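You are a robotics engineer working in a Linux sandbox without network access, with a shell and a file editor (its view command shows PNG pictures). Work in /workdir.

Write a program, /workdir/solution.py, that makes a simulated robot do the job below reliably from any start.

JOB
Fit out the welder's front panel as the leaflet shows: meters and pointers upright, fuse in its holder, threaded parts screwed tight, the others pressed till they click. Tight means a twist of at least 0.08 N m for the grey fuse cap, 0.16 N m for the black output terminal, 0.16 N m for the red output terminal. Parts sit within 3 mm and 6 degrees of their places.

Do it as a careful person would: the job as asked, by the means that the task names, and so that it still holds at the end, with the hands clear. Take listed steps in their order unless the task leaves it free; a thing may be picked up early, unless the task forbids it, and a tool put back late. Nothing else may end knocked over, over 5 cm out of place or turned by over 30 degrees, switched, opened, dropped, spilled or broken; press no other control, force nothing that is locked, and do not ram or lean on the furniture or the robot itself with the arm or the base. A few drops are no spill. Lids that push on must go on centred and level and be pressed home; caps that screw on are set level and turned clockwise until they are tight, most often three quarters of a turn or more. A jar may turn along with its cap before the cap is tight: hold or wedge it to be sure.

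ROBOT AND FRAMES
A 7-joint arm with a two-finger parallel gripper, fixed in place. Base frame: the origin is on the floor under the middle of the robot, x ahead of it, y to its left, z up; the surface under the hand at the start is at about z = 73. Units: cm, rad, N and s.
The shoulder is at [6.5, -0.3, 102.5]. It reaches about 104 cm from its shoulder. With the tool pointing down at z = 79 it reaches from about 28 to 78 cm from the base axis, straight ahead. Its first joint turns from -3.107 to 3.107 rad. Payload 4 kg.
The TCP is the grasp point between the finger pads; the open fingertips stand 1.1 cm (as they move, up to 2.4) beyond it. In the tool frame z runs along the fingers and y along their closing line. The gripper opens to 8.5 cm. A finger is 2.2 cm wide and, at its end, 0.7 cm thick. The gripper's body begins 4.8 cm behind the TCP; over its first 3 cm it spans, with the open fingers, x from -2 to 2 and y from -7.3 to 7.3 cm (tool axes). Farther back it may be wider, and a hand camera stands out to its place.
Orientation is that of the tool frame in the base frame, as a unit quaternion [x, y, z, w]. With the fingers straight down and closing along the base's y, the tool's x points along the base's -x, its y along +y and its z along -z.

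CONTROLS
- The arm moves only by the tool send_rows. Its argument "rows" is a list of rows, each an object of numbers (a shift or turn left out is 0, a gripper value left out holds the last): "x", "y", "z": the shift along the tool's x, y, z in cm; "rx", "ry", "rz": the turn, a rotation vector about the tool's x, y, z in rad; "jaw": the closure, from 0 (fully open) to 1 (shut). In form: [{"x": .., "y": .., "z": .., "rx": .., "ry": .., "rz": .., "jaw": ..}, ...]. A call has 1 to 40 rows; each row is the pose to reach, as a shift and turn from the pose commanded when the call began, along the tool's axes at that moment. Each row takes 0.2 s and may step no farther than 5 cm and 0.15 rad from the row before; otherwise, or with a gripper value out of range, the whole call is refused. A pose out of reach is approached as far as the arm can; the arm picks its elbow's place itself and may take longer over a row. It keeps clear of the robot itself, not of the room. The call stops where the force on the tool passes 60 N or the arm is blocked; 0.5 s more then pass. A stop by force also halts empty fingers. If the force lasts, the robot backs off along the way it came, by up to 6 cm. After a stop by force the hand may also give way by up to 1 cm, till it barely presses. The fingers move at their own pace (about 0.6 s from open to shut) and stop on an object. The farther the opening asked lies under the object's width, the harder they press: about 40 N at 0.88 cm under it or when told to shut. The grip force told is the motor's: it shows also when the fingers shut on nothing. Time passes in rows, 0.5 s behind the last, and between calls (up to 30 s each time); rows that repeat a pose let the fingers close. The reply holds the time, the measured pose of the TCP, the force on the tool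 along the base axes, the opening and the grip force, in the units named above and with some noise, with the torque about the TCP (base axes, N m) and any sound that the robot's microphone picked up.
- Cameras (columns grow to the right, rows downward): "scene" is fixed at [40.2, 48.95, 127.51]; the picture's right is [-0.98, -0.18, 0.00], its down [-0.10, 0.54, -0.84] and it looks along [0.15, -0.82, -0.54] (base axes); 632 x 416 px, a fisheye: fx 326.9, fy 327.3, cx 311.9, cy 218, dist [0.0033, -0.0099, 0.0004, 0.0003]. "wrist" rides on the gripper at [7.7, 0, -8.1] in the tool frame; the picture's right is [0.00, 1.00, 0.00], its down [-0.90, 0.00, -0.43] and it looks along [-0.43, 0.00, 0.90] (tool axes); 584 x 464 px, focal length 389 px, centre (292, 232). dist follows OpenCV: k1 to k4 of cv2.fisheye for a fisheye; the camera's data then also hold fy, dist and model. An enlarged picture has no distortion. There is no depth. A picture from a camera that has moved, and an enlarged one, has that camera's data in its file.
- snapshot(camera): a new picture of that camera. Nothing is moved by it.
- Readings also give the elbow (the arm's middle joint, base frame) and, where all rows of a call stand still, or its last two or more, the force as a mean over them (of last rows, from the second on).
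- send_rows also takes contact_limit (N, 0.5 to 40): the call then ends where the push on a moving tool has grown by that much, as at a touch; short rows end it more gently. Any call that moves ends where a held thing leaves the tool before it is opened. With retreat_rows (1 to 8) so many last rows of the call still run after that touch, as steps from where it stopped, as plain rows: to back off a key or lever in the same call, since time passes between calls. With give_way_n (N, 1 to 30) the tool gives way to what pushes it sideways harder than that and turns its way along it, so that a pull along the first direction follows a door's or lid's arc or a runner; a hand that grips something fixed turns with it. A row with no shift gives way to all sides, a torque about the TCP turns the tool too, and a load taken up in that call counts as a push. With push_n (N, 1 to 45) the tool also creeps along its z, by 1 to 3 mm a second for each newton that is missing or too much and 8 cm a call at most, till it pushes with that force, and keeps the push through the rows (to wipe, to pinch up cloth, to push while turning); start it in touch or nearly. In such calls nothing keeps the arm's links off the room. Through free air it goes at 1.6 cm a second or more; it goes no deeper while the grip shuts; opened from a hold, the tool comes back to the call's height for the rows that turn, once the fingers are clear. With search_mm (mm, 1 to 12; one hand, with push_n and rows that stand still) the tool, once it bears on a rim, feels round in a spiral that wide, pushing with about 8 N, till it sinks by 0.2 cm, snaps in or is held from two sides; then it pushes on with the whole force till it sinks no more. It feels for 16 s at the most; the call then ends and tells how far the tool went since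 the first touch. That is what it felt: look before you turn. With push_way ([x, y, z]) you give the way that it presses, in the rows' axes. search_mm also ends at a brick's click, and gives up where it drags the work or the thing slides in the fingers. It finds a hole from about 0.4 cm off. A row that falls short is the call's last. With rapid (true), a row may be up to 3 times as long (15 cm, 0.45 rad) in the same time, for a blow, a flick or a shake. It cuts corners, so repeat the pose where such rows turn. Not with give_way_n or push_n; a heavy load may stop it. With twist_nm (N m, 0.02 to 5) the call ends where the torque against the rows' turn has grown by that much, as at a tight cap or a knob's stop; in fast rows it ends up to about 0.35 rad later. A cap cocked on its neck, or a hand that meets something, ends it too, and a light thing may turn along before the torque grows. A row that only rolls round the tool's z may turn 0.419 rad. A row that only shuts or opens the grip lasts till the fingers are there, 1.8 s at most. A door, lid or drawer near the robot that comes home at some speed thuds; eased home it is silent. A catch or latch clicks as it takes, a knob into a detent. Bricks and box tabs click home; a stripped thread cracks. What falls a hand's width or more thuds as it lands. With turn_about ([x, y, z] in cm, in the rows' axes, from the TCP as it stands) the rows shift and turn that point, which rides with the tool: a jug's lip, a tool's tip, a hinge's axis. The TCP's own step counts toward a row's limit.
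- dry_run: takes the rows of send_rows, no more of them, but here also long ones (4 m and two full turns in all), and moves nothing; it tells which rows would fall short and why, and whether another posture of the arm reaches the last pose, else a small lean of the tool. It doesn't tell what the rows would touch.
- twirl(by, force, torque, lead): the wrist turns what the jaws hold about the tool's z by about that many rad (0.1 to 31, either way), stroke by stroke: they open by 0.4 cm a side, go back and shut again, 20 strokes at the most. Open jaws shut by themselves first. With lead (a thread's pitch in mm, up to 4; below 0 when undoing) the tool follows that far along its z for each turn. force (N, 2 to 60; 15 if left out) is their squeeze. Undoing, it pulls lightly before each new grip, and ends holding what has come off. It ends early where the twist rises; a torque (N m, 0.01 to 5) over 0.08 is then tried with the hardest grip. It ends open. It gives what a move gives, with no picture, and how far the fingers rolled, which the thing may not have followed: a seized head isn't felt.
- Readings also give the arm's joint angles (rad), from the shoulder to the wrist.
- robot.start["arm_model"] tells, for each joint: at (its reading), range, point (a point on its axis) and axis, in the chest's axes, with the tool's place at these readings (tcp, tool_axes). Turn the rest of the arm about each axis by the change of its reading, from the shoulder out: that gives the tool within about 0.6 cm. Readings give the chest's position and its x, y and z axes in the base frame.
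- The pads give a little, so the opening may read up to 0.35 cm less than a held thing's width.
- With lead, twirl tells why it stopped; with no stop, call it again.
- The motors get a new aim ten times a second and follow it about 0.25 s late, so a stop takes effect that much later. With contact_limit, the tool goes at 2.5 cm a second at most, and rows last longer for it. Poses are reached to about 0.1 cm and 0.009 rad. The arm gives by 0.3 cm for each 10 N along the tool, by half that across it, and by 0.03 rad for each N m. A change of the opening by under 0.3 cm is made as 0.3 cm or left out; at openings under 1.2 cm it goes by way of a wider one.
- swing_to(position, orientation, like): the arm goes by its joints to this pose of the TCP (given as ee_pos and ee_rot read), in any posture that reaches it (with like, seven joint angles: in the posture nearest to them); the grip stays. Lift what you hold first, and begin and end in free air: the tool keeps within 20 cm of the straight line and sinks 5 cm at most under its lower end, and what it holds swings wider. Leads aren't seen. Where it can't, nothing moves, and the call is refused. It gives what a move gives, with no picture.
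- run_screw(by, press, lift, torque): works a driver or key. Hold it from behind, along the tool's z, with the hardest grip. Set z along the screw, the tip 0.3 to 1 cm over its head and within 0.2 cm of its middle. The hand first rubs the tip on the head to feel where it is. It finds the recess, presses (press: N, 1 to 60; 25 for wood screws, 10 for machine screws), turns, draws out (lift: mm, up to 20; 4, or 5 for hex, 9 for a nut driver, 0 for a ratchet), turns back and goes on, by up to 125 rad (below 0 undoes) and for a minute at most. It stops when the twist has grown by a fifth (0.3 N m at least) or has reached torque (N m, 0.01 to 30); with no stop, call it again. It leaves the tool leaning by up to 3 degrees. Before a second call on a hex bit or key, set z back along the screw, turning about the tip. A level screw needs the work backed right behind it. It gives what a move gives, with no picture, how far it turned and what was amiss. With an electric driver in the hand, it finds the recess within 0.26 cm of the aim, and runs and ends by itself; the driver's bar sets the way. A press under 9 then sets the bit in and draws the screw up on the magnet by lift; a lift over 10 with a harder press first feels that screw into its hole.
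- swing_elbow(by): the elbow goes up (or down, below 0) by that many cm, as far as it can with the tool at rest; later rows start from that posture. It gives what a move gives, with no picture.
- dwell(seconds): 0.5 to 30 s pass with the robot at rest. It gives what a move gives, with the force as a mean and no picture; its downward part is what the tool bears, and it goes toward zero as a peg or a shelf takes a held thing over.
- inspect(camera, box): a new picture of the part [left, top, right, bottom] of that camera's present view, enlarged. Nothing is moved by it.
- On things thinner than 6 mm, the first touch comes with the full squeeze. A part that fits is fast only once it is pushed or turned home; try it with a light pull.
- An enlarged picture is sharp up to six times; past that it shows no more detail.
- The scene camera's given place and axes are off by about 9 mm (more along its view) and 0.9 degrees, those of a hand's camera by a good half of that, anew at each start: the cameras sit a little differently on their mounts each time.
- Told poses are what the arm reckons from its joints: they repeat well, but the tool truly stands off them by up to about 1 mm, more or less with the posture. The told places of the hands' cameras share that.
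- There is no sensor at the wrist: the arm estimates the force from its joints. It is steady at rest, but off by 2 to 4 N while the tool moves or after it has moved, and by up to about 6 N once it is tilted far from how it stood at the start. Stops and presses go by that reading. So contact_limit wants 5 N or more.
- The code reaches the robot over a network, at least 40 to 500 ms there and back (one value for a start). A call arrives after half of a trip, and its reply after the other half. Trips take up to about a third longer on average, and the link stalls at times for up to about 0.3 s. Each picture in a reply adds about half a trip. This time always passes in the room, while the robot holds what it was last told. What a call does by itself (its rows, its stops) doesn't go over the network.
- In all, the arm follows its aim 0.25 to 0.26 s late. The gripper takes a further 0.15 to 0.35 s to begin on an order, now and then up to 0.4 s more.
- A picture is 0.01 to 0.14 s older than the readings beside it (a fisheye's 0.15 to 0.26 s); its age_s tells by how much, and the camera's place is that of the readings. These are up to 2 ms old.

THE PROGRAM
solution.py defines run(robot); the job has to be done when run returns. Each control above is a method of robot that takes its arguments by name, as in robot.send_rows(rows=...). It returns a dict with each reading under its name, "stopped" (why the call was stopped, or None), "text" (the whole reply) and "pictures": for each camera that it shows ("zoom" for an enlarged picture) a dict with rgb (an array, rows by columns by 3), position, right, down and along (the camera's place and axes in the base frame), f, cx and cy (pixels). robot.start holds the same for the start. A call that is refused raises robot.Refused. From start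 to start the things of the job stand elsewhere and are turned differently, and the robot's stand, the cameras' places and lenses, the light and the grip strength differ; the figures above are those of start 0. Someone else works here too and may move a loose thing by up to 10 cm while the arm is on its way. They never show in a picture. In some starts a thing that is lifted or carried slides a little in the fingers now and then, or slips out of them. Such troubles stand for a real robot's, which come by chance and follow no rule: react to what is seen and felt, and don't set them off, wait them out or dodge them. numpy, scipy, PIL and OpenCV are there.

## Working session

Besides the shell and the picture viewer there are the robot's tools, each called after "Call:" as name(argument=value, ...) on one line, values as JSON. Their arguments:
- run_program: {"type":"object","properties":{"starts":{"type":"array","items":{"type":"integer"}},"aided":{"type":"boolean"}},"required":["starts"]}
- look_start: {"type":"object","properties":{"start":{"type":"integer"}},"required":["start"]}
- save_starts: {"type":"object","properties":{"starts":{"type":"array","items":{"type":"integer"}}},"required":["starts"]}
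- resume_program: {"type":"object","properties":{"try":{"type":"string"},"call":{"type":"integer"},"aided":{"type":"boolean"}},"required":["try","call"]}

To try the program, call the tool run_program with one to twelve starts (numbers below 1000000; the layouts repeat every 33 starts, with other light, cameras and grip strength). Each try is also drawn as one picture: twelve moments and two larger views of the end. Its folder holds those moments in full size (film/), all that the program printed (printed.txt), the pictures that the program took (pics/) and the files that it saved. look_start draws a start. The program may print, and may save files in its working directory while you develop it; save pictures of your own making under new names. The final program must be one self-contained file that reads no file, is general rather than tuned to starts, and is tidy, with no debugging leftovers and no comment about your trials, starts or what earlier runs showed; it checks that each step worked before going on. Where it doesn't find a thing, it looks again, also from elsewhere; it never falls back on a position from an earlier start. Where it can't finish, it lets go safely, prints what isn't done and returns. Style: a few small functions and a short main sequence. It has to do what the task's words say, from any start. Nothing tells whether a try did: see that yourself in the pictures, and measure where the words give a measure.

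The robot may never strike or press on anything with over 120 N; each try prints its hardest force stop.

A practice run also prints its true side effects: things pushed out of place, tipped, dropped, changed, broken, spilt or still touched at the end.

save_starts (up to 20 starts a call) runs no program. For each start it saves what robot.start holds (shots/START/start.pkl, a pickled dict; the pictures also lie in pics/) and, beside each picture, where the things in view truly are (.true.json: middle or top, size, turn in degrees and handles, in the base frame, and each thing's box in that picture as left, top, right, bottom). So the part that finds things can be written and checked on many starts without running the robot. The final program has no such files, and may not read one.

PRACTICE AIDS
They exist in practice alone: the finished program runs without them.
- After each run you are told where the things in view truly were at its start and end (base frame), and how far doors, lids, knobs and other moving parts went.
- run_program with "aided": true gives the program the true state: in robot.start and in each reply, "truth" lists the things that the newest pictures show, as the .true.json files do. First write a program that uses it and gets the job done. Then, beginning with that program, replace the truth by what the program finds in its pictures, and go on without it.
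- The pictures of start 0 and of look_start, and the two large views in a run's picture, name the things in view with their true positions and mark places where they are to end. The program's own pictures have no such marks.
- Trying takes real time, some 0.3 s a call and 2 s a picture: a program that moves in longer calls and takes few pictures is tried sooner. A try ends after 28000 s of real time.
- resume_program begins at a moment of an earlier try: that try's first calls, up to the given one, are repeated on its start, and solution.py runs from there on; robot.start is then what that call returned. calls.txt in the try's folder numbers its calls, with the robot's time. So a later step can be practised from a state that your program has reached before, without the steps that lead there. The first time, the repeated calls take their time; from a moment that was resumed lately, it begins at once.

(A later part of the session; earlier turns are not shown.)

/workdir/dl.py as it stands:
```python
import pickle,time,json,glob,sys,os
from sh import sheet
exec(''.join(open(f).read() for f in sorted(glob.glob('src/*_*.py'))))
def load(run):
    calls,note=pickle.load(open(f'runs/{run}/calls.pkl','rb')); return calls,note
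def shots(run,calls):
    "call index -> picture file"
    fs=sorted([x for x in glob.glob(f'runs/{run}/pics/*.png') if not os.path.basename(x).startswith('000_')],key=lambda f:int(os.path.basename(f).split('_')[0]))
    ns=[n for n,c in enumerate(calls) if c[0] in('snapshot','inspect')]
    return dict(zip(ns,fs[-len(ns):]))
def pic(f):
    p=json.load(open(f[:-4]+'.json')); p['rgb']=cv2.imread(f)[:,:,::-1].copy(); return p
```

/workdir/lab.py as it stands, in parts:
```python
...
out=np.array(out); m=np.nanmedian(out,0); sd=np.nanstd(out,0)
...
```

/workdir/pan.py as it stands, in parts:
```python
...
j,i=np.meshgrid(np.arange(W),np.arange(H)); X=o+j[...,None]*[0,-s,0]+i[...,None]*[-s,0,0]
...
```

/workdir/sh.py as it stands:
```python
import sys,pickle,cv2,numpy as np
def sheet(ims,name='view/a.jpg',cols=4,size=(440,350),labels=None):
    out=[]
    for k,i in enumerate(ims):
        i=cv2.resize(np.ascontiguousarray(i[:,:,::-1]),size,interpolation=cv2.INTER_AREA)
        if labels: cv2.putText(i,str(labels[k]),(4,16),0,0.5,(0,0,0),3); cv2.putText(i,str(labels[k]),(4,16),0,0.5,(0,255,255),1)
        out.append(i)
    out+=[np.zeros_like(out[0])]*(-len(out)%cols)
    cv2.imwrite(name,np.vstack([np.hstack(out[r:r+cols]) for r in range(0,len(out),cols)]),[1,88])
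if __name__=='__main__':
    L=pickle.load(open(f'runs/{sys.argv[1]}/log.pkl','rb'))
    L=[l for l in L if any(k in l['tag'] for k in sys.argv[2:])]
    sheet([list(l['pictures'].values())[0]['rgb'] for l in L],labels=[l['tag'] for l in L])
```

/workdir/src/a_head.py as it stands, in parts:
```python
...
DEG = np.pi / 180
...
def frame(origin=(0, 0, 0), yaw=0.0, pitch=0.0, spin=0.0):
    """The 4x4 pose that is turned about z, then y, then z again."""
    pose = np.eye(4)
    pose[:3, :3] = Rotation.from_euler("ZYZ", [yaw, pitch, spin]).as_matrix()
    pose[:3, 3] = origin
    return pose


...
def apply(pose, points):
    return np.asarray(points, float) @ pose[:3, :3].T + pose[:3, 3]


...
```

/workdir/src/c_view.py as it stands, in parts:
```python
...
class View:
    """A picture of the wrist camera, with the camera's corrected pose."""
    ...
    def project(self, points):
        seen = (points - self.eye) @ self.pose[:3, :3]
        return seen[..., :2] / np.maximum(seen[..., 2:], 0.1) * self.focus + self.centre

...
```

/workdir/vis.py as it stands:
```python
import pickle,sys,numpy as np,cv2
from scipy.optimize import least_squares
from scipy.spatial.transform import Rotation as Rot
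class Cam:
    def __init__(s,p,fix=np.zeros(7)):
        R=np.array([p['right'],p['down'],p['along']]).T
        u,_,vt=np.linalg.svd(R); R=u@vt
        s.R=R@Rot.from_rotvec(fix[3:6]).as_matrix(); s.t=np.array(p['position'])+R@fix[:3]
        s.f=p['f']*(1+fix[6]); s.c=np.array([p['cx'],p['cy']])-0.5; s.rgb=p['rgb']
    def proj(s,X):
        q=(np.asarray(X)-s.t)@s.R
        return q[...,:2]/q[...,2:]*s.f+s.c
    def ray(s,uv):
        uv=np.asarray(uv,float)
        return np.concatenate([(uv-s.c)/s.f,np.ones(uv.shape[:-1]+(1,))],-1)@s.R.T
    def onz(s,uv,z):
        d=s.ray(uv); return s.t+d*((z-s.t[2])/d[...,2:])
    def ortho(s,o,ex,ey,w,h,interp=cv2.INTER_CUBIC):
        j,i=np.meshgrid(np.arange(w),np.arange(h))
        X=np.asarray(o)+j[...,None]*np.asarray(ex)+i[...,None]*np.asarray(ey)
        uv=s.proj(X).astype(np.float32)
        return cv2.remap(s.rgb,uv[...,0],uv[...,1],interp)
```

View /workdir/start0/pics/000_scene.png

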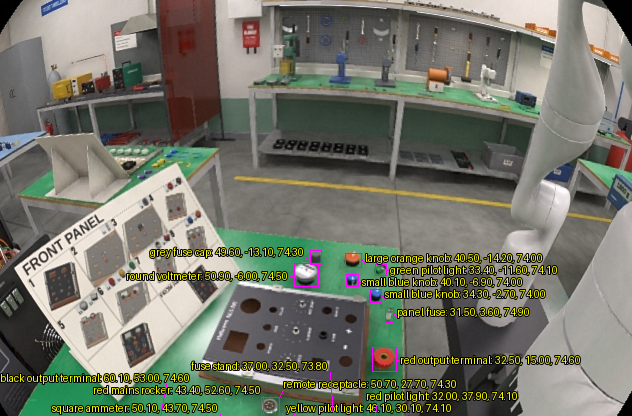

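```bash
cd /workdir && ls runs runs/011_start0/pics && cat > t4.py <<'E'
from dl import *
calls,note=load('011_start0'); S=shots('011_start0',calls)
ims=[pic(f)['rgb'] for f in list(S.values())[-6:]]
sheet(ims,cols=3,size=(584,464))
print(json.dumps(calls[list(S)[-3]][2]['truth'])[:2500])
E
python3 t4.py
```

```text
runs:
002_start1
004_start1
005_start1
006_start1
007_start1
008_start1
009_start1
010_start1
011_start0
011_start11
011_start17
011_start22
011_start3
011_start7

runs/011_start0/pics:
000_scene.json
000_scene.png
000_wrist.json
000_wrist.png
004_wrist.json
004_wrist.png
007_wrist.json
007_wrist.png
011_wrist.json
011_wrist.png
015_wrist.json
015_wrist.png
019_wrist.json
019_wrist.png
021_wrist.json
021_wrist.png
024_wrist.json
024_wrist.png
026_wrist.json
026_wrist.png
028_wrist.json
028_wrist.png
031_wrist.json
031_wrist.png
033_wrist.json
033_wrist.png
[{"name": "panel fuse", "centre": [31.5, 3.6, 74.9], "size": [1.0, 1.0, 3.8], "yaw": -153.0, "tilt": 0, "foot_top_z": [73.0, 76.8]}, {"name": "square ammeter", "centre": [50.1, 43.7, 74.5], "size": [5.6, 4.8, 3.0], "yaw": -155.0, "tilt": 0, "foot_top_z": [73.0, 76.0]}, {"name": "round voltmeter", "centre": [50.9, -6.0, 74.5], "size": [5.2, 5.2, 3.0], "yaw": -25.0, "tilt": 0, "foot_top_z": [73.0, 76.0]}, {"name": "green pilot light", "centre": [33.4, -11.6, 74.1], "size": [2.2, 2.2, 2.8], "yaw": 49.0, "tilt": 96, "foot_top_z": [72.9, 75.3]}, {"name": "yellow pilot light", "centre": [46.1, 30.1, 74.1], "size": [2.2, 2.2, 2.8], "yaw": 85.0, "tilt": 96, "foot_top_z": [72.9, 75.3]}, {"name": "red pilot light", "centre": [32.0, 37.9, 74.1], "size": [2.2, 2.2, 2.8], "yaw": 169.0, "tilt": 96, "foot_top_z": [72.9, 75.3]}, {"name": "large orange knob", "centre": [40.5, -14.2, 74.0], "size": [3.8, 3.8, 2.0], "yaw": 166.0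, "tilt": 0, "foot_top_z": [73.0, 74.9]}, {"name": "small blue knob", "centre": [34.3, -2.7, 74.0], "size": [2.4, 2.4, 2.0], "yaw": 161.0, "tilt": 0, "foot_top_z": [73.0, 74.9]}, {"name": "small blue knob", "centre": [40.1, -6.9, 74.0], "size": [2.4, 2.4, 2.0], "yaw": 20.0, "tilt": 0, "foot_top_z": [73.0, 74.9]}, {"name": "red mains rocker", "centre": [43.4, 52.6, 74.5], "size": [3.3, 2.6, 3.0], "yaw": -163.0, "tilt": 0, "foot_top_z": [73.0, 76.0]}, {"name": "remote receptacle", "centre": [50.7, 27.7, 74.3], "size": [2.8, 2.8, 2.6], "yaw": 118.0, "tilt": 0, "foot_top_z": [73.0, 75.6]}, {"name": "grey fuse cap", "centre": [49.6, -13.1, 74.3], "size": [2.5, 2.5, 2.6], "yaw": 118.0, "tilt": 0, "foot_top_z": [73.0, 75.6]}, {"name": "black output terminal", "centre": [60.1, 53.0, 74.6], "size": [3.8, 3.8, 3.2], "yaw": -54.0, "tilt": 0, "foot_top_z": [73.0, 76.2]}, {"name": "red output terminal", "centre": [32.5, 15.0, 74.6], "size": [3.8, 3.8, 3.2], "yaw": 35.0, "tilt": 0, "foot_top_z": [73.0, 76.2]}, {"name": "panel leaflet", "centre": [81.9, 12.3, 86.3], "size": [42.0, 19.3, 26.5], "yaw": -106.0, "tilt": 0, "foot_top_z": [73.0, 99.5]}]
```

View /workdir/view/a.jpg

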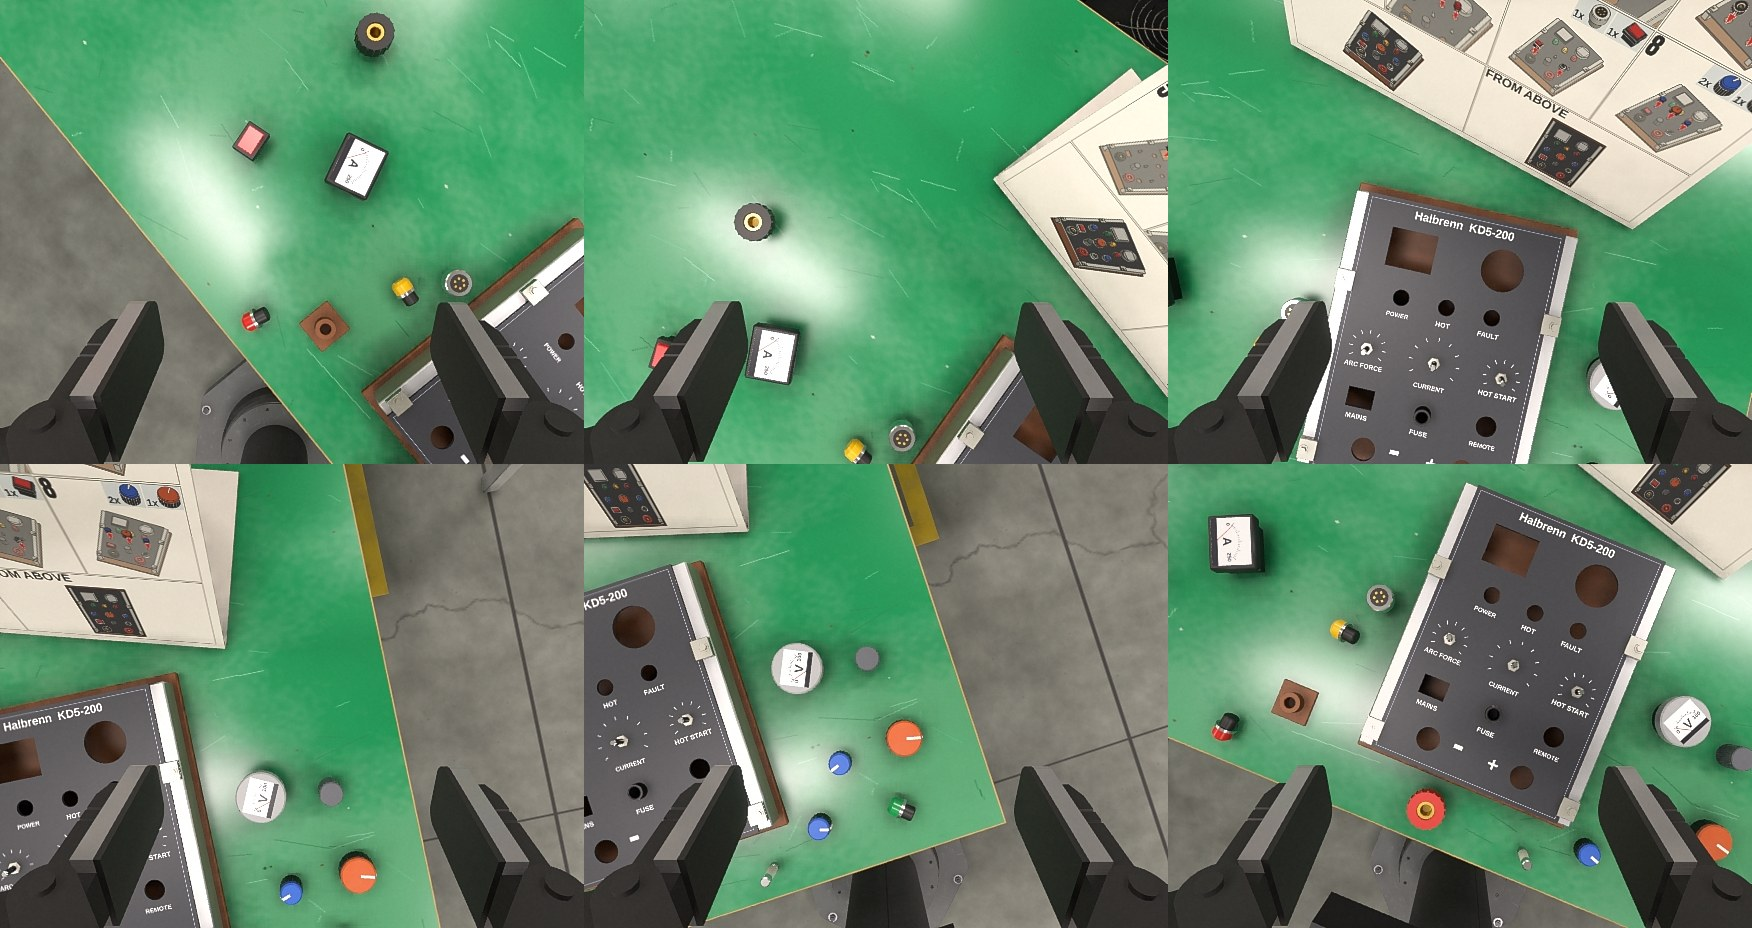

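```bash
cd /workdir && ls runs/009_start1 runs/009_start1/film && head -c 1500 pan.py && python3 - <<'E'
import pickle,numpy as np,json
for s in (0,5,29):
    d=pickle.load(open(f'shots/{s}/start.pkl','rb')); print(d.keys()); print(d['chest position'],d['ee_pos'],[ (j['point']) for j in d['arm_model']['joints'][:2]] if 'joints' in d['arm_model'] else d['arm_model'])
print(open('shots/5/pics/000_scene.true.json').read()[:900])
E
```

```text
runs/009_start1:
calls.txt
film
film.png
log.pkl
pics
printed.txt
solution.py

runs/009_start1/film:
00_0s.png
01_24s.png
02_47s.png
03_67s.png
04_84s.png
05_152s.png
06_184s.png
07_260s.png
08_335s.png
09_395s.png
10_473s.png
11_527s.png
from vis import *
L=pickle.load(open('runs/007_start1/log.pkl','rb'))
fix=np.load('fix1.npy')[:7]
s=0.02; o=np.array([71,12,77.02]); W,H=1200,1700
acc=np.zeros((H,W,3)); wt=np.zeros((H,W))
j,i=np.meshgrid(np.arange(W),np.arange(H)); X=o+j[...,None]*[0,-s,0]+i[...,None]*[-s,0,0]
L0=pickle.load(open('runs/006_start1/log.pkl','rb'))
out=Cam(L0[0]['pictures']['wrist'],fix).ortho(o,[0,-s,0],[-s,0,0],W,H)
best=np.zeros((H,W))
for l in L:
    if l['tag']!='panel': continue
    c=Cam(l['pictures']['zoom'],fix); uv=c.proj(X)
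    w=np.minimum(np.minimum(uv[...,0]-4,580-uv[...,0]),np.minimum(uv[...,1]-4,460-uv[...,1]))
    m=w>best; out[m]=c.ortho(o,[0,-s,0],[-s,0,0],W,H)[m]; best=np.maximum(best,w)
cv2.imwrite('view/panel_ortho.png',out[:,:,::-1])
im=(255*(out[:,:,::-1]/255.)**0.7).astype(np.uint8)
for y in range(-12,13):
    cv2.putText(im,str(y),(int((12-y)/s)-8,14),0,0.45,(0,255,255),1)
    for x in range(37,72): cv2.circle(im,(int((12-y)/s),int((71-x)/s)),1,(255,0,255),-1)
for x in range(37,72): cv2.putText(im,str(x),(0,int((71-x)/s)+4),0,0.45,(0,255,255),1)
side=[l['pictures']['zoom']['rgb'][:,:,::-1] for l in L[-2:]]
side=np.vstack(side+[np.zeros((H-928,584,3),np.uint8)]); side=(255*(side/255.)**0.6).astype(np.uint8)
cv2.imwrite('view/a.jpg',np.hstack([im,side]),[1,88])
dict_keys(['stopped', 'text', 'time_s', 'ee_pos', 'ee_rot', 'wrist_force', 'moment', 'finger_gap', 'gripper_force', 'joint angles', 'elbow', 'chest position', 'chest axes', 'pictures', 'arm_model'])
[-0.01, -0.01, 102.46] [27.87, 42.26, 98.97] {'at': [1.08647, 0.44174, -0.00611, 1.47358, 0.00262, 1.22592, 2.04971], 'range': [[-3.05433, 3.05433], [-2.19911, 2.19911], [-3.05433, 3.05433], [0.03491, 2.53073], [-3.05433, 3.05433], [-2.04204, 2.04204], [-3.05433, 3.05433]], 'point': [[6.0, 0.0, -12.84], [6.48, -0.25, 0.0], [11.23, 7.41, 19.02], [14.85, 15.66, 38.04], [23.31, 33.38, 31.0], [27.88, 42.24, 27.43], [27.86, 42.26, 10.68]], 'axis': [[0.0, 0.0, 1.0], [-0.885, 0.4657, 0.0], [-0.1991, -0.3783, -0.904], [-0.8875, 0.4607, 0.0026], [-0.4329, -0.8358, 0.3376], [-0.8879, 0.46, 0.0001], [-0.0001, -0.0004, 1.0]], 'slides': [False, False, False, False, False, False, False], 'tcp': [27.86, 42.26, -3.52], 'tool_axes': [[-1.0, -0.001, -0.0001], [-0.001, 1.0, 0.0004], [0.0001, 0.0004, -1.0]]}
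dict_keys(['stopped', 'text', 'time_s', 'ee_pos', 'ee_rot', 'wrist_force', 'moment', 'finger_gap', 'gripper_force', 'joint angles', 'elbow', 'chest position', 'chest axes', 'pictures', 'arm_model'])
[-0.0, 0.0, 102.48] [21.38, 42.4, 105.21] {'at': [1.20829, 0.34575, -0.01641, 1.41424, 0.00524, 1.38195, 1.91742], 'range': [[-3.05433, 3.05433], [-2.19911, 2.19911], [-3.05433, 3.05433], [0.03491, 2.53073], [-3.05433, 3.05433], [-2.04204, 2.04204], [-3.05433, 3.05433]], 'point': [[6.0, 0.0, -12.84], [6.5, -0.19, 0.0], [9.63, 6.25, 19.79], [11.56, 13.13, 39.59], [17.9, 32.61, 35.67], [21.41, 42.4, 33.68], [21.38, 42.4, 16.94]], 'axis': [[0.0, 0.0, 1.0], [-0.935, 0.3546, 0.0], [-0.1202, -0.3169, -0.9408], [-0.9404, 0.3401, 0.0056], [-0.3331, -0.924, 0.188], [-0.9407, 0.3392, 0.0004], [0.0005, 0.0002, 1.0]], 'slides': [False, False, False, False, False, False, False], 'tcp': [21.38, 42.4, 2.73], 'tool_axes': [[-1.0, -0.0005, 0.0005], [-0.0005, 1.0, -0.0002], [-0.0005, -0.0002, -1.0]]}
dict_keys(['stopped', 'text', 'time_s', 'ee_pos', 'ee_rot', 'wrist_force', 'moment', 'finger_gap', 'gripper_force', 'joint angles', 'elbow', 'chest position', 'chest axes', 'pictures', 'arm_model'])
[0.0, 0.01, 102.47] [46.57, -28.03, 102.53] {'at': [-0.30648, 0.47665, 0.49044, 1.34373, -0.22218, 1.37392, -2.34834], 'range': [[-3.05433, 3.05433], [-2.19911, 2.19911], [-3.05433, 3.05433], [0.03491, 2.53073], [-3.05433, 3.05433], [-2.04204, 2.04204], [-3.05433, 3.05433]], 'point': [[6.0, 0.0, -12.84], [5.84, -0.51, 0.0], [14.85, -4.03, 18.69], [24.48, -6.49, 37.25], [39.24, -20.61, 33.06], [46.55, -28.0, 31.0], [46.57, -28.0, 14.26]], 'axis': [[0.0, 0.0, 1.0], [0.3018, 0.9534, 0.0], [-0.4375, 0.1385, -0.8885], [0.6651, 0.7148, -0.2161], [-0.6881, 0.6991, 0.1943], [0.7127, 0.7015, 0.0], [-0.0009, 0.001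, 1.0]], 'slides': [False, False, False, False, False, False, False], 'tcp': [46.59, -28.02, 0.05], 'tool_axes': [[-1.0, 0.0, -0.0009], [0.0, 1.0, -0.001], [0.0009, -0.001, -1.0]]}
{"time_s": 0.0, "things": [{"name": "panel fuse", "centre": [38.1, 42.9, 74.9], "size": [1.0, 1.0, 3.8], "yaw": 46.0, "tilt": 0, "foot_top_z": [73.0, 76.8], "box": [67, 303, 75, 314]}, {"name": "square ammeter", "centre": [20.2, 56.2, 74.5], "size": [5.6, 4.8, 3.0], "yaw": -4.0, "tilt": 0, "foot_top_z": [73.0, 76.0], "box": [13, 301, 31, 326]}, {"name": "round voltmeter", "centre": [69.1, 22.9, 74.5], "size": [5.2, 5.2, 3.0], "yaw": 77.0, "tilt": 0, "foot_top_z": [73.0, 76.0], "box": [166, 283, 185, 301]}, {"name": "green pilot light", "centre": [73.9, 12.2, 74.1], "size": [2.2, 2.2, 2.8], "yaw": 179.0, "tilt": 96, "foot_top_z": [72.9, 75.3], "box": [203, 297, 214, 308]}, {"name": "yellow pilot light", "centre": [29.5, 39.1, 74.1], "size": [2.2, 2.2, 2.8], "yaw": -17.0, "tilt": 96, "foot_top_z": [72.9, 75.3], "box": [50, 325, 60, 335]}, {"name": "red pilot light", "centre": [32.6, 22.0, 
```

```bash
cd /workdir && python3 - <<'E'
import cv2,glob,numpy as np
fs=sorted(glob.glob('runs/009_start1/film/*.png')); im=[cv2.imread(f) for f in fs]; print(im[0].shape)
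sel=[im[i] for i in (1,3,7,9)]
cv2.imwrite('view/a.jpg',np.vstack([np.hstack(sel[:2]),np.hstack(sel[2:])]),[1,88])
E
```

```text
(400, 640, 3)
```

View /workdir/view/a.jpg

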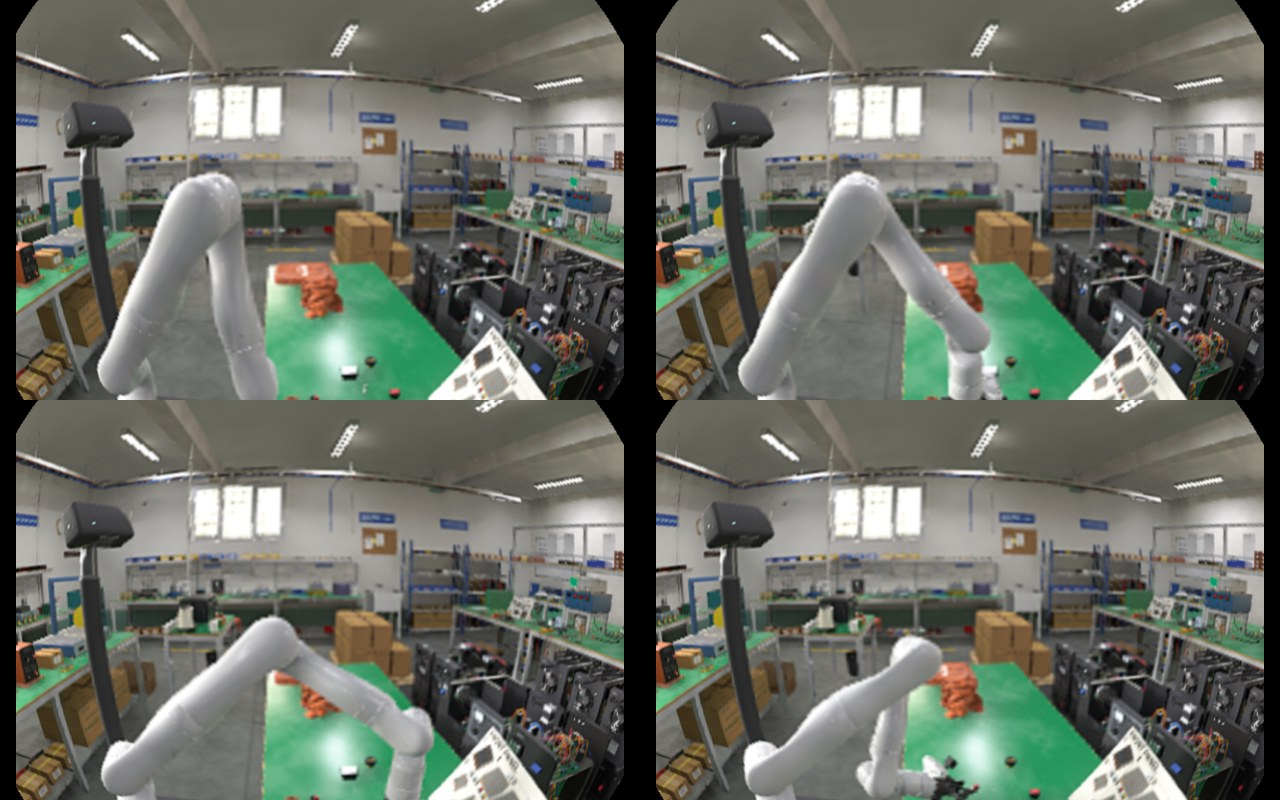

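```bash
cd /workdir && python3 - <<'E'
import cv2,glob,numpy as np,pickle
from sh import sheet
ims=[];lab=[]
for s in range(33):
    d=pickle.load(open(f'shots/{s}/start.pkl','rb')); p=d['pictures']['scene']
    X=np.array(d['ee_pos'])+[-4,0,7]-np.array(p['position']); c=np.array([X@p['right'],X@p['down'],X@p['along']])
    uv,_=cv2.fisheye.projectPoints(c[None,None],np.zeros(3),np.zeros(3),np.array([[p['f'],0,p['cx']],[0,p.get('fy',p['f']),p['cy']],[0,0,1.]]),np.array(p['dist'],float))
    u,v=uv.ravel(); r=int(14/np.linalg.norm(c)*p['f'])
    H,W=p['rgb'].shape[:2]
    if c[2]>0 and r<u<W-r and r<v<H-r: ims.append(p['rgb'][int(v)-r:int(v)+r,int(u)-r:int(u)+r]); lab.append(f'{s} {r}')
print(lab)
sheet(ims[:8],cols=4,size=(380,380),labels=lab)
E
```

```text
['9 54', '12 76', '13 101', '20 76', '25 46', '27 76', '30 72']
```

View /workdir/view/a.jpg

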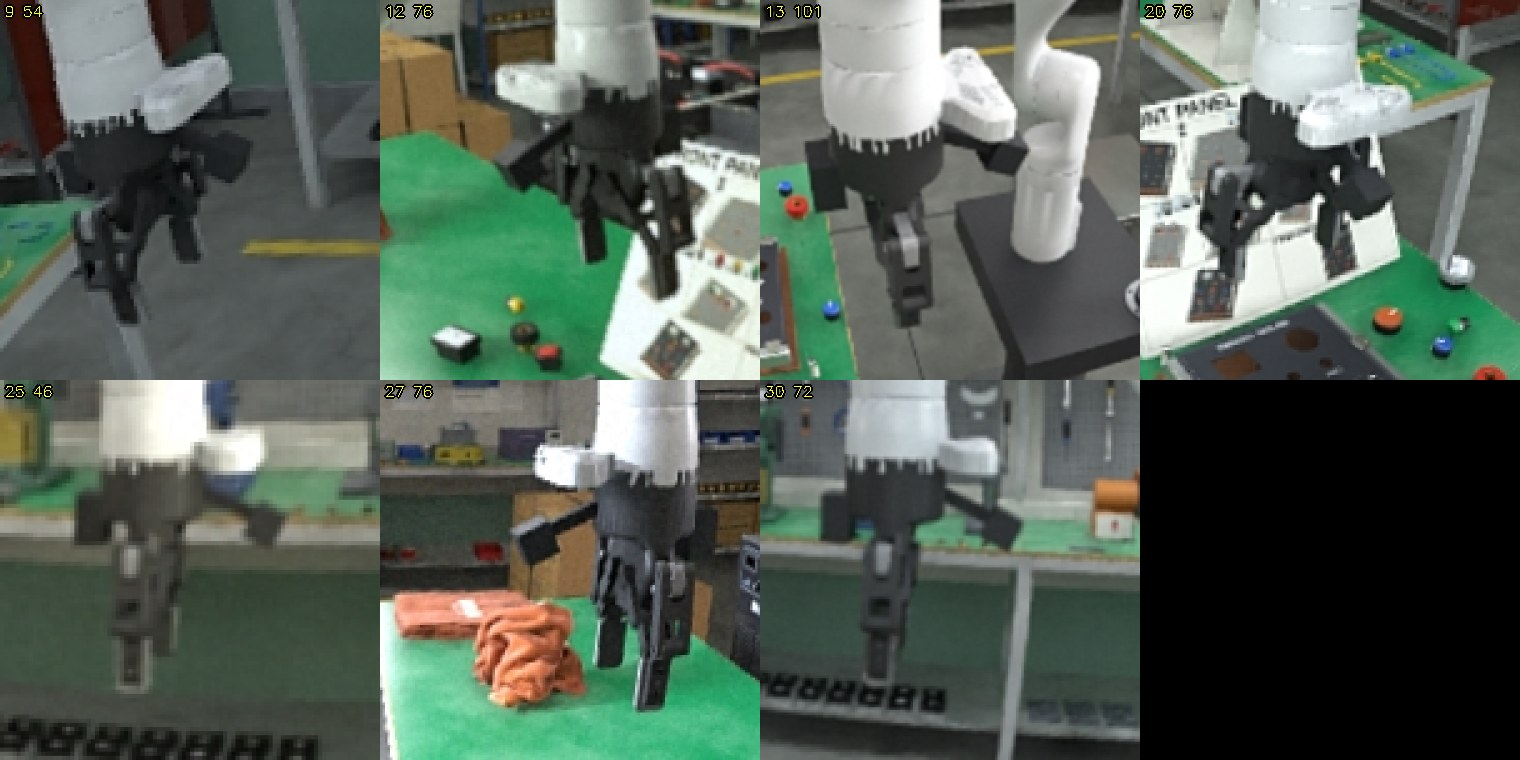

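```bash
cd /workdir
python3 - <<'E'
import json
d=json.load(open('/workdir/shots/5/pics/000_scene.true.json')); print(d.keys()); print([t['name'] for t in d['things']]); print([t for t in d['things'] if 'box' not in t or len(t)!=7 or 'leaf' in t['name'] or 'stand' in t['name']])
E
cat lab.py | head -30; cat > t4.py <<'E'
from dl import *
ims=[]
for run in ('011_start0','011_start11'):
  calls,note=load(run); S=shots(run,calls); err,panel=note[0]
  T={t['name']:t for c in calls for t in c[2].get('truth',[])}
  l=T['panel leaflet']; F=frame([*l['centre'][:2],73],l['yaw']*DEG)
  for k in list(S)[-5:-2]:
    v=View(pic(S[k]),err); im=v.rgb.copy()
    for poly,col in (([[-21,-9.65,0],[21,-9.65,0],[21,9.65,0],[-21,9.65,0]],(255,0,0)),([[-21,-9.65,0],[21,-9.65,0],[21,3.8,26.5],[-21,3.8,26.5]],(0,0,255))):
        cv2.polylines(im,[v.project(apply(F,poly)).round().astype(np.int32)],True,col,1)
    ims.append(im)
sheet(ims,cols=3,size=(500,397))
E
python3 t4.py
```

```text
dict_keys(['time_s', 'things'])
['panel fuse', 'square ammeter', 'round voltmeter', 'green pilot light', 'yellow pilot light', 'red pilot light', 'large orange knob', 'small blue knob', 'small blue knob', 'red mains rocker', 'remote receptacle', 'grey fuse cap', 'black output terminal', 'red output terminal', 'fuse stand']
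[{'name': 'fuse stand', 'centre': [24.4, 35.0, 73.8], 'size': [4.0, 4.0, 1.6], 'yaw': -45.0, 'tilt': 0, 'foot_top_z': [73.0, 74.6], 'box': [38, 339, 57, 358]}]
from vis import *
L=pickle.load(open('runs/006_start1/log.pkl','rb')); fix=np.load('fix1.npy')[:7]
C=[Cam(l['pictures']['wrist'],fix) for l in L]
px=lambda x,y:((x-480)*.02,(782.5-y)*.02)
boxes={'title':(228,130,732,170),'POWER':(194,638,305,662),'HOT':(444,638,515,662),'FAULT':(655,638,762,662),'ARC':(42,920,237,946),'CURRENT':(404,955,557,979),'HOTSTART':(723,919,915,944),'MAINS':(104,1174,214,1198),'FUSE':(434,1188,523,1212),'REMOTE':(734,1179,863,1202),'minus':(361,1309,406,1330),'plus':(549,1308,599,1359)}
M=[]
for n,(a,b,c,d) in boxes.items(): M.append((*px((a+c)/2,(b+d)/2),(c-a)*.01,(d-b)*.01))
for u,r in ((-6.8,1.67),(0,2.37),(6.8,1.67)):
    for a in np.radians(np.arange(-120,121,30)): M.append((u+r*np.sin(a),-1.2+r*np.cos(a),.15,.15))
M=np.array(M); out=[]
for c in [C[i] for i in (0,2,3,4,6,7,8,10)]:
    res=[]
    for u,v,w,h in M:
        m=0.25; s=0.02; W=int(2*(w+m)/s); H=int(2*(h+m)/s)
        o=np.array([55.35+v+H*s/2,2.4-u+W*s/2,77.02])
        g=c.ortho(o,[0,-s,0],[-s,0,0],W+1,H+1,cv2.INTER_LINEAR).astype(float).mean(2)
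        edge=np.r_[g[0],g[-1],g[:,0],g[:,-1]]; bg=np.median(edge); g=g-bg
        if g.max()<40 or np.percentile(np.abs(edge-bg),97)>0.25*g.max() or bg<30: res.append((np.nan,np.nan)); continue
        g=np.clip(g-0.15*g.max(),0,None); mo=cv2.moments(g)
        res.append((u+(mo['m10']/mo['m00']-W/2)*s,v-(mo['m01']/mo['m00']-H/2)*s))
    res=np.array(res); ok=~np.isnan(res[:,0]); t=ok&(np.arange(len(M))>=12)
    A,_=cv2.estimateAffinePartial2D(res[t],M[t,:2],ransacReprojThreshold=0.1)
    print(ok.sum(),A.round(4).ravel())
    out.append(res-np.nanmean(res[t]-M[t,:2],0))
out=np.array(out); m=np.nanmedian(out,0); sd=np.nanstd(out,0)
for k,n in enumerate(boxes): print(n,m[k].round(3),sd[k].round(3),(m[k]-M[k,:2]).round(2),M[k,2:].round(2))
d=m[12:]-np.repeat([[-6.8,-1.2],[0,-1.2],[6.8,-1.2]],9,0); print(np.hypot(*d.T).reshape(3,9).round(3)); print(np.degrees(np.arctan2(*d.T)).reshape(3,9).round(1))
```

View /workdir/view/a.jpg

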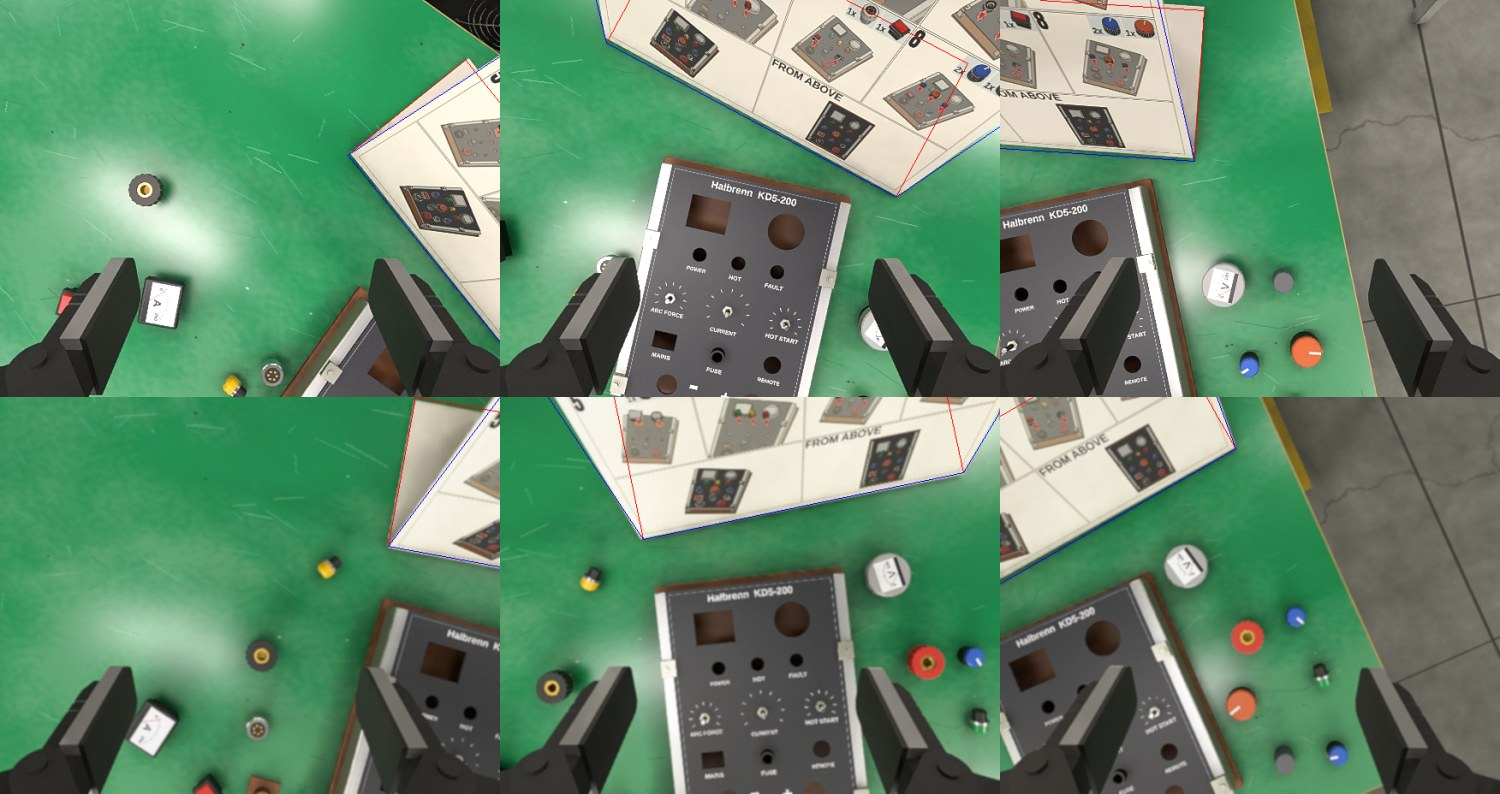

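```bash
cd /workdir && cut -c1-260 runs/009_start1/printed.txt | sed -n 1,46p; sed -n 1,200p runs/009_start1/solution.py | grep -n "def " 
```

```text
twirl: t285.7 p[49.05, 2.5, 80.36] yaw-31.0 tilt-0.1 F[0.7, -0.8, -0.8] M[0.03, 0.02, 0.14] gap3.77 g0.1 ['mean force: [0.7, -0.83, -0.79]', 'fingers rolled: 0.384', 'strokes: 2', 'stopped: the twist at the wrist rose to the torque asked for']
[([49.1, 2.5, 78.3], 168.0, 0)]
twirl: t297.4 p[49.06, 2.49, 80.38] yaw-34.1 tilt-0.1 F[-0.1, -1.1, 0.8] M[0.01, -0.18, 0.18] gap3.77 g0.1 ['mean force: [-0.14, -1.13, 0.81]', 'fingers rolled: 0.035', 'strokes: 2', 'stopped: the twist at the wrist rose to the torque asked for']
[([49.1, 2.5, 78.3], 170.0, 0)] [0.276, 0.487, 0.318, 1.822, -0.201, 0.86, -0.457]
twirl: t334.8 p[44.36, -2.52, 79.6] yaw-146.0 tilt-0.3 F[0.8, -1.2, -0.2] M[0.15, 0.05, 0.25] gap5.62 g0.0 ['mean force: [0.82, -1.23, -0.28]', 'fingers rolled: 6.301', 'strokes: 4', 'stopped: the twist at the wrist rose to the torque asked for']
[([44.4, -2.5, 77.0], 88.0, 0)]
twirl: t347.4 p[44.38, -2.5, 79.61] yaw-148.7 tilt-0.4 F[0.6, -1.9, -1.4] M[0.21, -0.03, -0.06] gap5.55 g0.0 ['mean force: [0.73, -1.8, -1.21]', 'fingers rolled: 0.017', 'strokes: 2', 'stopped: the twist at the wrist rose to the torque asked for']
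[([44.4, -2.5, 77.0], 85.0, 0)] [0.614, 0.532, 0.965, 1.986, -0.553, 0.911, -1.953]
grip amm: t358.9 p[61.48, 32.45, 77.16] yaw-7.0 tilt0.0 F[0.7, -1.0, -0.9] M[0.04, 0.04, 0.16] gap4.81 g38.0 ['mean force: [0.7, -1.04, -0.54]']
over: t364.3 p[64.5, 7.03, 81.64] yaw-90.0 tilt0.2 F[0.7, 0.6, -0.1] M[-0.24, -0.05, 0.04] gap4.81 g37.6 []
push: t369.3 p[64.68, 7.21, 79.37] yaw-90.3 tilt0.1 F[1.3, -0.5, 0.5] M[-0.11, -0.05, 0.23] gap4.81 g37.0 ['mean force: [-0.68, -0.52, 6.6]', 'the tool went since the first touch: [0.15, 0.15, -1.78]', 'heard: snap', 'stopped in row 2: it sank and bears again,
[([64.7, 7.1, 76.7], -90.0, 0)]
pull: t371.5 p[64.68, 7.21, 79.37] yaw-90.3 tilt0.1 F[0.2, -0.1, -0.6] M[-0.11, -0.05, 0.25] gap4.81 g38.0 ["stopped in row 6: the force on the tool changed by as much as was asked; the commanded pose now lies on the row's line, as far along as the tool got"]
dwell: t372.6 p[64.68, 7.21, 79.37] yaw-90.3 tilt0.1 F[0.5, 0.0, 0.3] M[-0.11, -0.04, 0.24] gap4.81 g37.5 ['mean force: [0.36, -0.08, 0.01]']
[([64.7, 7.1, 76.7], -90.0, 0)] [0.394, 0.852, 0.572, 1.189, -0.445, 1.227, -1.407]
at light: t381.7 p[50.1, 21.9, 75.47] yaw-12.0 tilt-35.8 F[1.6, -1.9, 0.3] M[0.12, -0.04, -0.04] gap4.0 g0.0 []
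grip light: t382.9 p[50.13, 21.97, 75.6] yaw-12.1 tilt-35.8 F[2.3, 0.0, 2.6] M[0.03, 0.02, -0.16] gap2.18 g38.1 ['mean force: [2.0, -0.79, 1.59]']
[([48.7, 22.2, 86.4], -10.0, 97)]
carry: t388.9 p[54.55, 25.24, 83.74] yaw30.2 tilt60.1 F[0.9, 1.7, -1.7] M[-0.12, -0.18, 0.01] gap2.18 g37.2 []
[0.504, 0.845, 0.103, 2.412, 0.127, -1.169, -0.073]
[([56.0, 26.1, 82.5], -150.0, 0)]
set: t392.5 p[54.6, 25.24, 75.63] yaw29.9 tilt59.9 F[-0.5, 1.5, 0.9] M[-0.09, -0.12, 0.08] gap2.18 g37.3 []
[54.54792155 25.23443968 75.73696699]
[([56.0, 26.1, 74.4], -150.0, 1)]
[([56.0, 26.1, 74.4], -150.0, 0)]
grip red pilot: t404.4 p[55.84, 26.01, 76.94] yaw0.0 tilt-0.2 F[0.3, -0.1, -0.6] M[-0.16, -0.04, 0.12] gap1.96 g37.6 ['mean force: [0.26, -0.16, -0.59]']
over: t409.1 p[59.77, -2.23, 81.25] yaw-0.1 tilt0.2 F[-0.2, -1.2, -1.3] M[0.04, -0.03, 0.27] gap1.96 g38.3 []
push: t420.4 p[59.67, -2.1, 79.73] yaw0.5 tilt1.9 F[0.2, -0.6, 1.1] M[0.28, 0.11, 0.23] gap1.96 g38.5 ['mean force: [-0.25, 1.56, 6.74]', 'the tool went since the first touch: [-0.09, 0.08, -0.12]', 'heard: snap', 'stopped in row 2: it sank and bears again, or
[([59.9, -2.1, 77.2], -149.0, 1)]
[([59.9, -2.1, 77.2], -149.0, 0)] [0.202, 0.707, 0.428, 1.436, -0.318, 1.065, 0.297]
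grip rocker: t430.0 p[73.13, 19.55, 76.98] yaw-22.4 tilt0.2 F[0.9, -1.3, -1.6] M[0.2, -0.08, 0.23] gap2.63 g37.8 ['mean force: [0.82, -1.43, -1.55]']
over: t436.1 p[49.16, 8.85, 81.49] yaw89.9 tilt0.0 F[0.1, -1.0, -0.1] M[-0.09, -0.03, 0.25] gap2.59 g38.3 []
push: t439.3 p[49.28, 8.81, 79.37] yaw89.9 tilt0.0 F[-0.1, -2.4, 1.2] M[0.1, -0.25, 0.19] gap2.59 g37.7 ['mean force: [-0.42, -1.76, 7.66]', 'the tool went since the first touch: [0.04, -0.03, -1.48]', 'heard: snap', 'stopped in row 2: it sank and bears again,
[([49.3, 8.9, 76.9], -90.0, 0)]
[([49.3, 8.9, 76.9], -90.0, 0)] [0.23, 0.499, 0.045, 1.78, -0.028, 0.86, 1.396]
grip recep: t450.1 p[58.91, 15.45, 77.97] yaw-11.3 tilt0.1 F[-2.0, -2.4, 18.2] M[-0.06, 0.28, -0.02] gap0.0 g28.3 ['mean force: [-9.09, -11.2, 23.05]']
over: t454.2 p[49.17, -4.03, 81.29] yaw0.1 tilt-0.1 F[0.8, 0.4, -0.4] M[-0.14, 0.02, 0.37] gap0.0 g26.7 []
push: t472.5 p[48.99, -3.58, 79.38] yaw-0.0 tilt0.2 F[0.0, -2.7, 8.4] M[-0.04, -0.02, 0.17] gap0.0 g26.8 ['mean force: [-0.49, -2.18, 7.36]', 'the tool went since the first touch: [-0.21, 0.41, 0.0]']
[([58.9, 15.6, 74.3], 139.0, 0)]
[([58.9, 15.6, 74.3], 139.0, 0)] [0.223, 0.504, 0.436, 1.831, -0.276, 0.864, 0.347]
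grip orange: t482.3 p[59.93, -28.47, 75.59] yaw-6.9 tilt0.1 F[0.1, 0.0, 0.1] M[-0.01, 0.03, 0.16] gap3.81 g37.5 ['mean force: [0.12, -0.02, 0.15]']
over: t487.8 p[54.22, 2.33, 81.65] yaw-90.1 tilt-0.2 F[-0.7, -0.7, -0.7] M[-0.03, -0.29, 0.2] gap3.81 g37.6 []
push: t492.0 p[54.29, 2.62, 79.8] yaw-90.0 tilt-0.1 F[0.2, 0.7, 1.2] M[-0.17, -0.24, 0.2] gap3.81 g37.0 ['mean force: [-0.7, 0.27, 8.65]', 'the tool went since the first touch: [0.02, 0.16, -1.22]', 'heard: snap', 'stopped in row 2: it sank and bears again, or
[([54.3, 2.5, 78.2], -90.0, 0)]
pull: t494.2 p[54.29, 2.61, 79.8] yaw-90.0 tilt-0.1 F[-0.9, 0.2, -1.1] M[-0.17, -0.2, 0.21] gap3.81 g38.2 ["stopped in row 6: the force on the tool changed by as much as was asked; the commanded pose now lies on the row's line, as far along as the tool got"]
dwell: t495.3 p[54.29, 2.61, 79.8] yaw-90.0 tilt-0.1 F[-0.7, 0.2, -0.3] M[-0.18, -0.21, 0.21] gap3.81 g37.6 ['mean force: [-0.8, 0.15, -0.5]']
3:def orient(yaw,tilt=0):
7:def tip(gap): return 1.1-4.3+np.sqrt(5.71**2-(gap/2-0.49)**2)-0.05
8:def jaw(gap): return float(np.clip(1-gap/8.5,0,1))
10:    def __init__(s,robot): s.robot=robot; s.take(robot.start)
11:    def take(s,r,say=None):
19:    def row(s,p,R):
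22:    def go(s,p,yaw=None,tilt=0,gap=None,step=4,say=None,fine=False,**kw):
36:    def grip(s,gap,say=None): return s.take(s.robot.send_rows(rows=[{'jaw':jaw(gap)}]),say)
37:    def swing(s,p,yaw,tilt=0):
40:    def snap(s,tag,box=None):
43:def dump():
45:def truth(r,name):
49:def hole(u,v): return np.array([55.35+v,2.40-u])
51:def run(robot):
53:    def pick(name,width,tiph,yaw,c=None):
57:    def push(name,h,z,yaw,n,mm):
60:    def pull(): 
63:    def leave(name,w):
```

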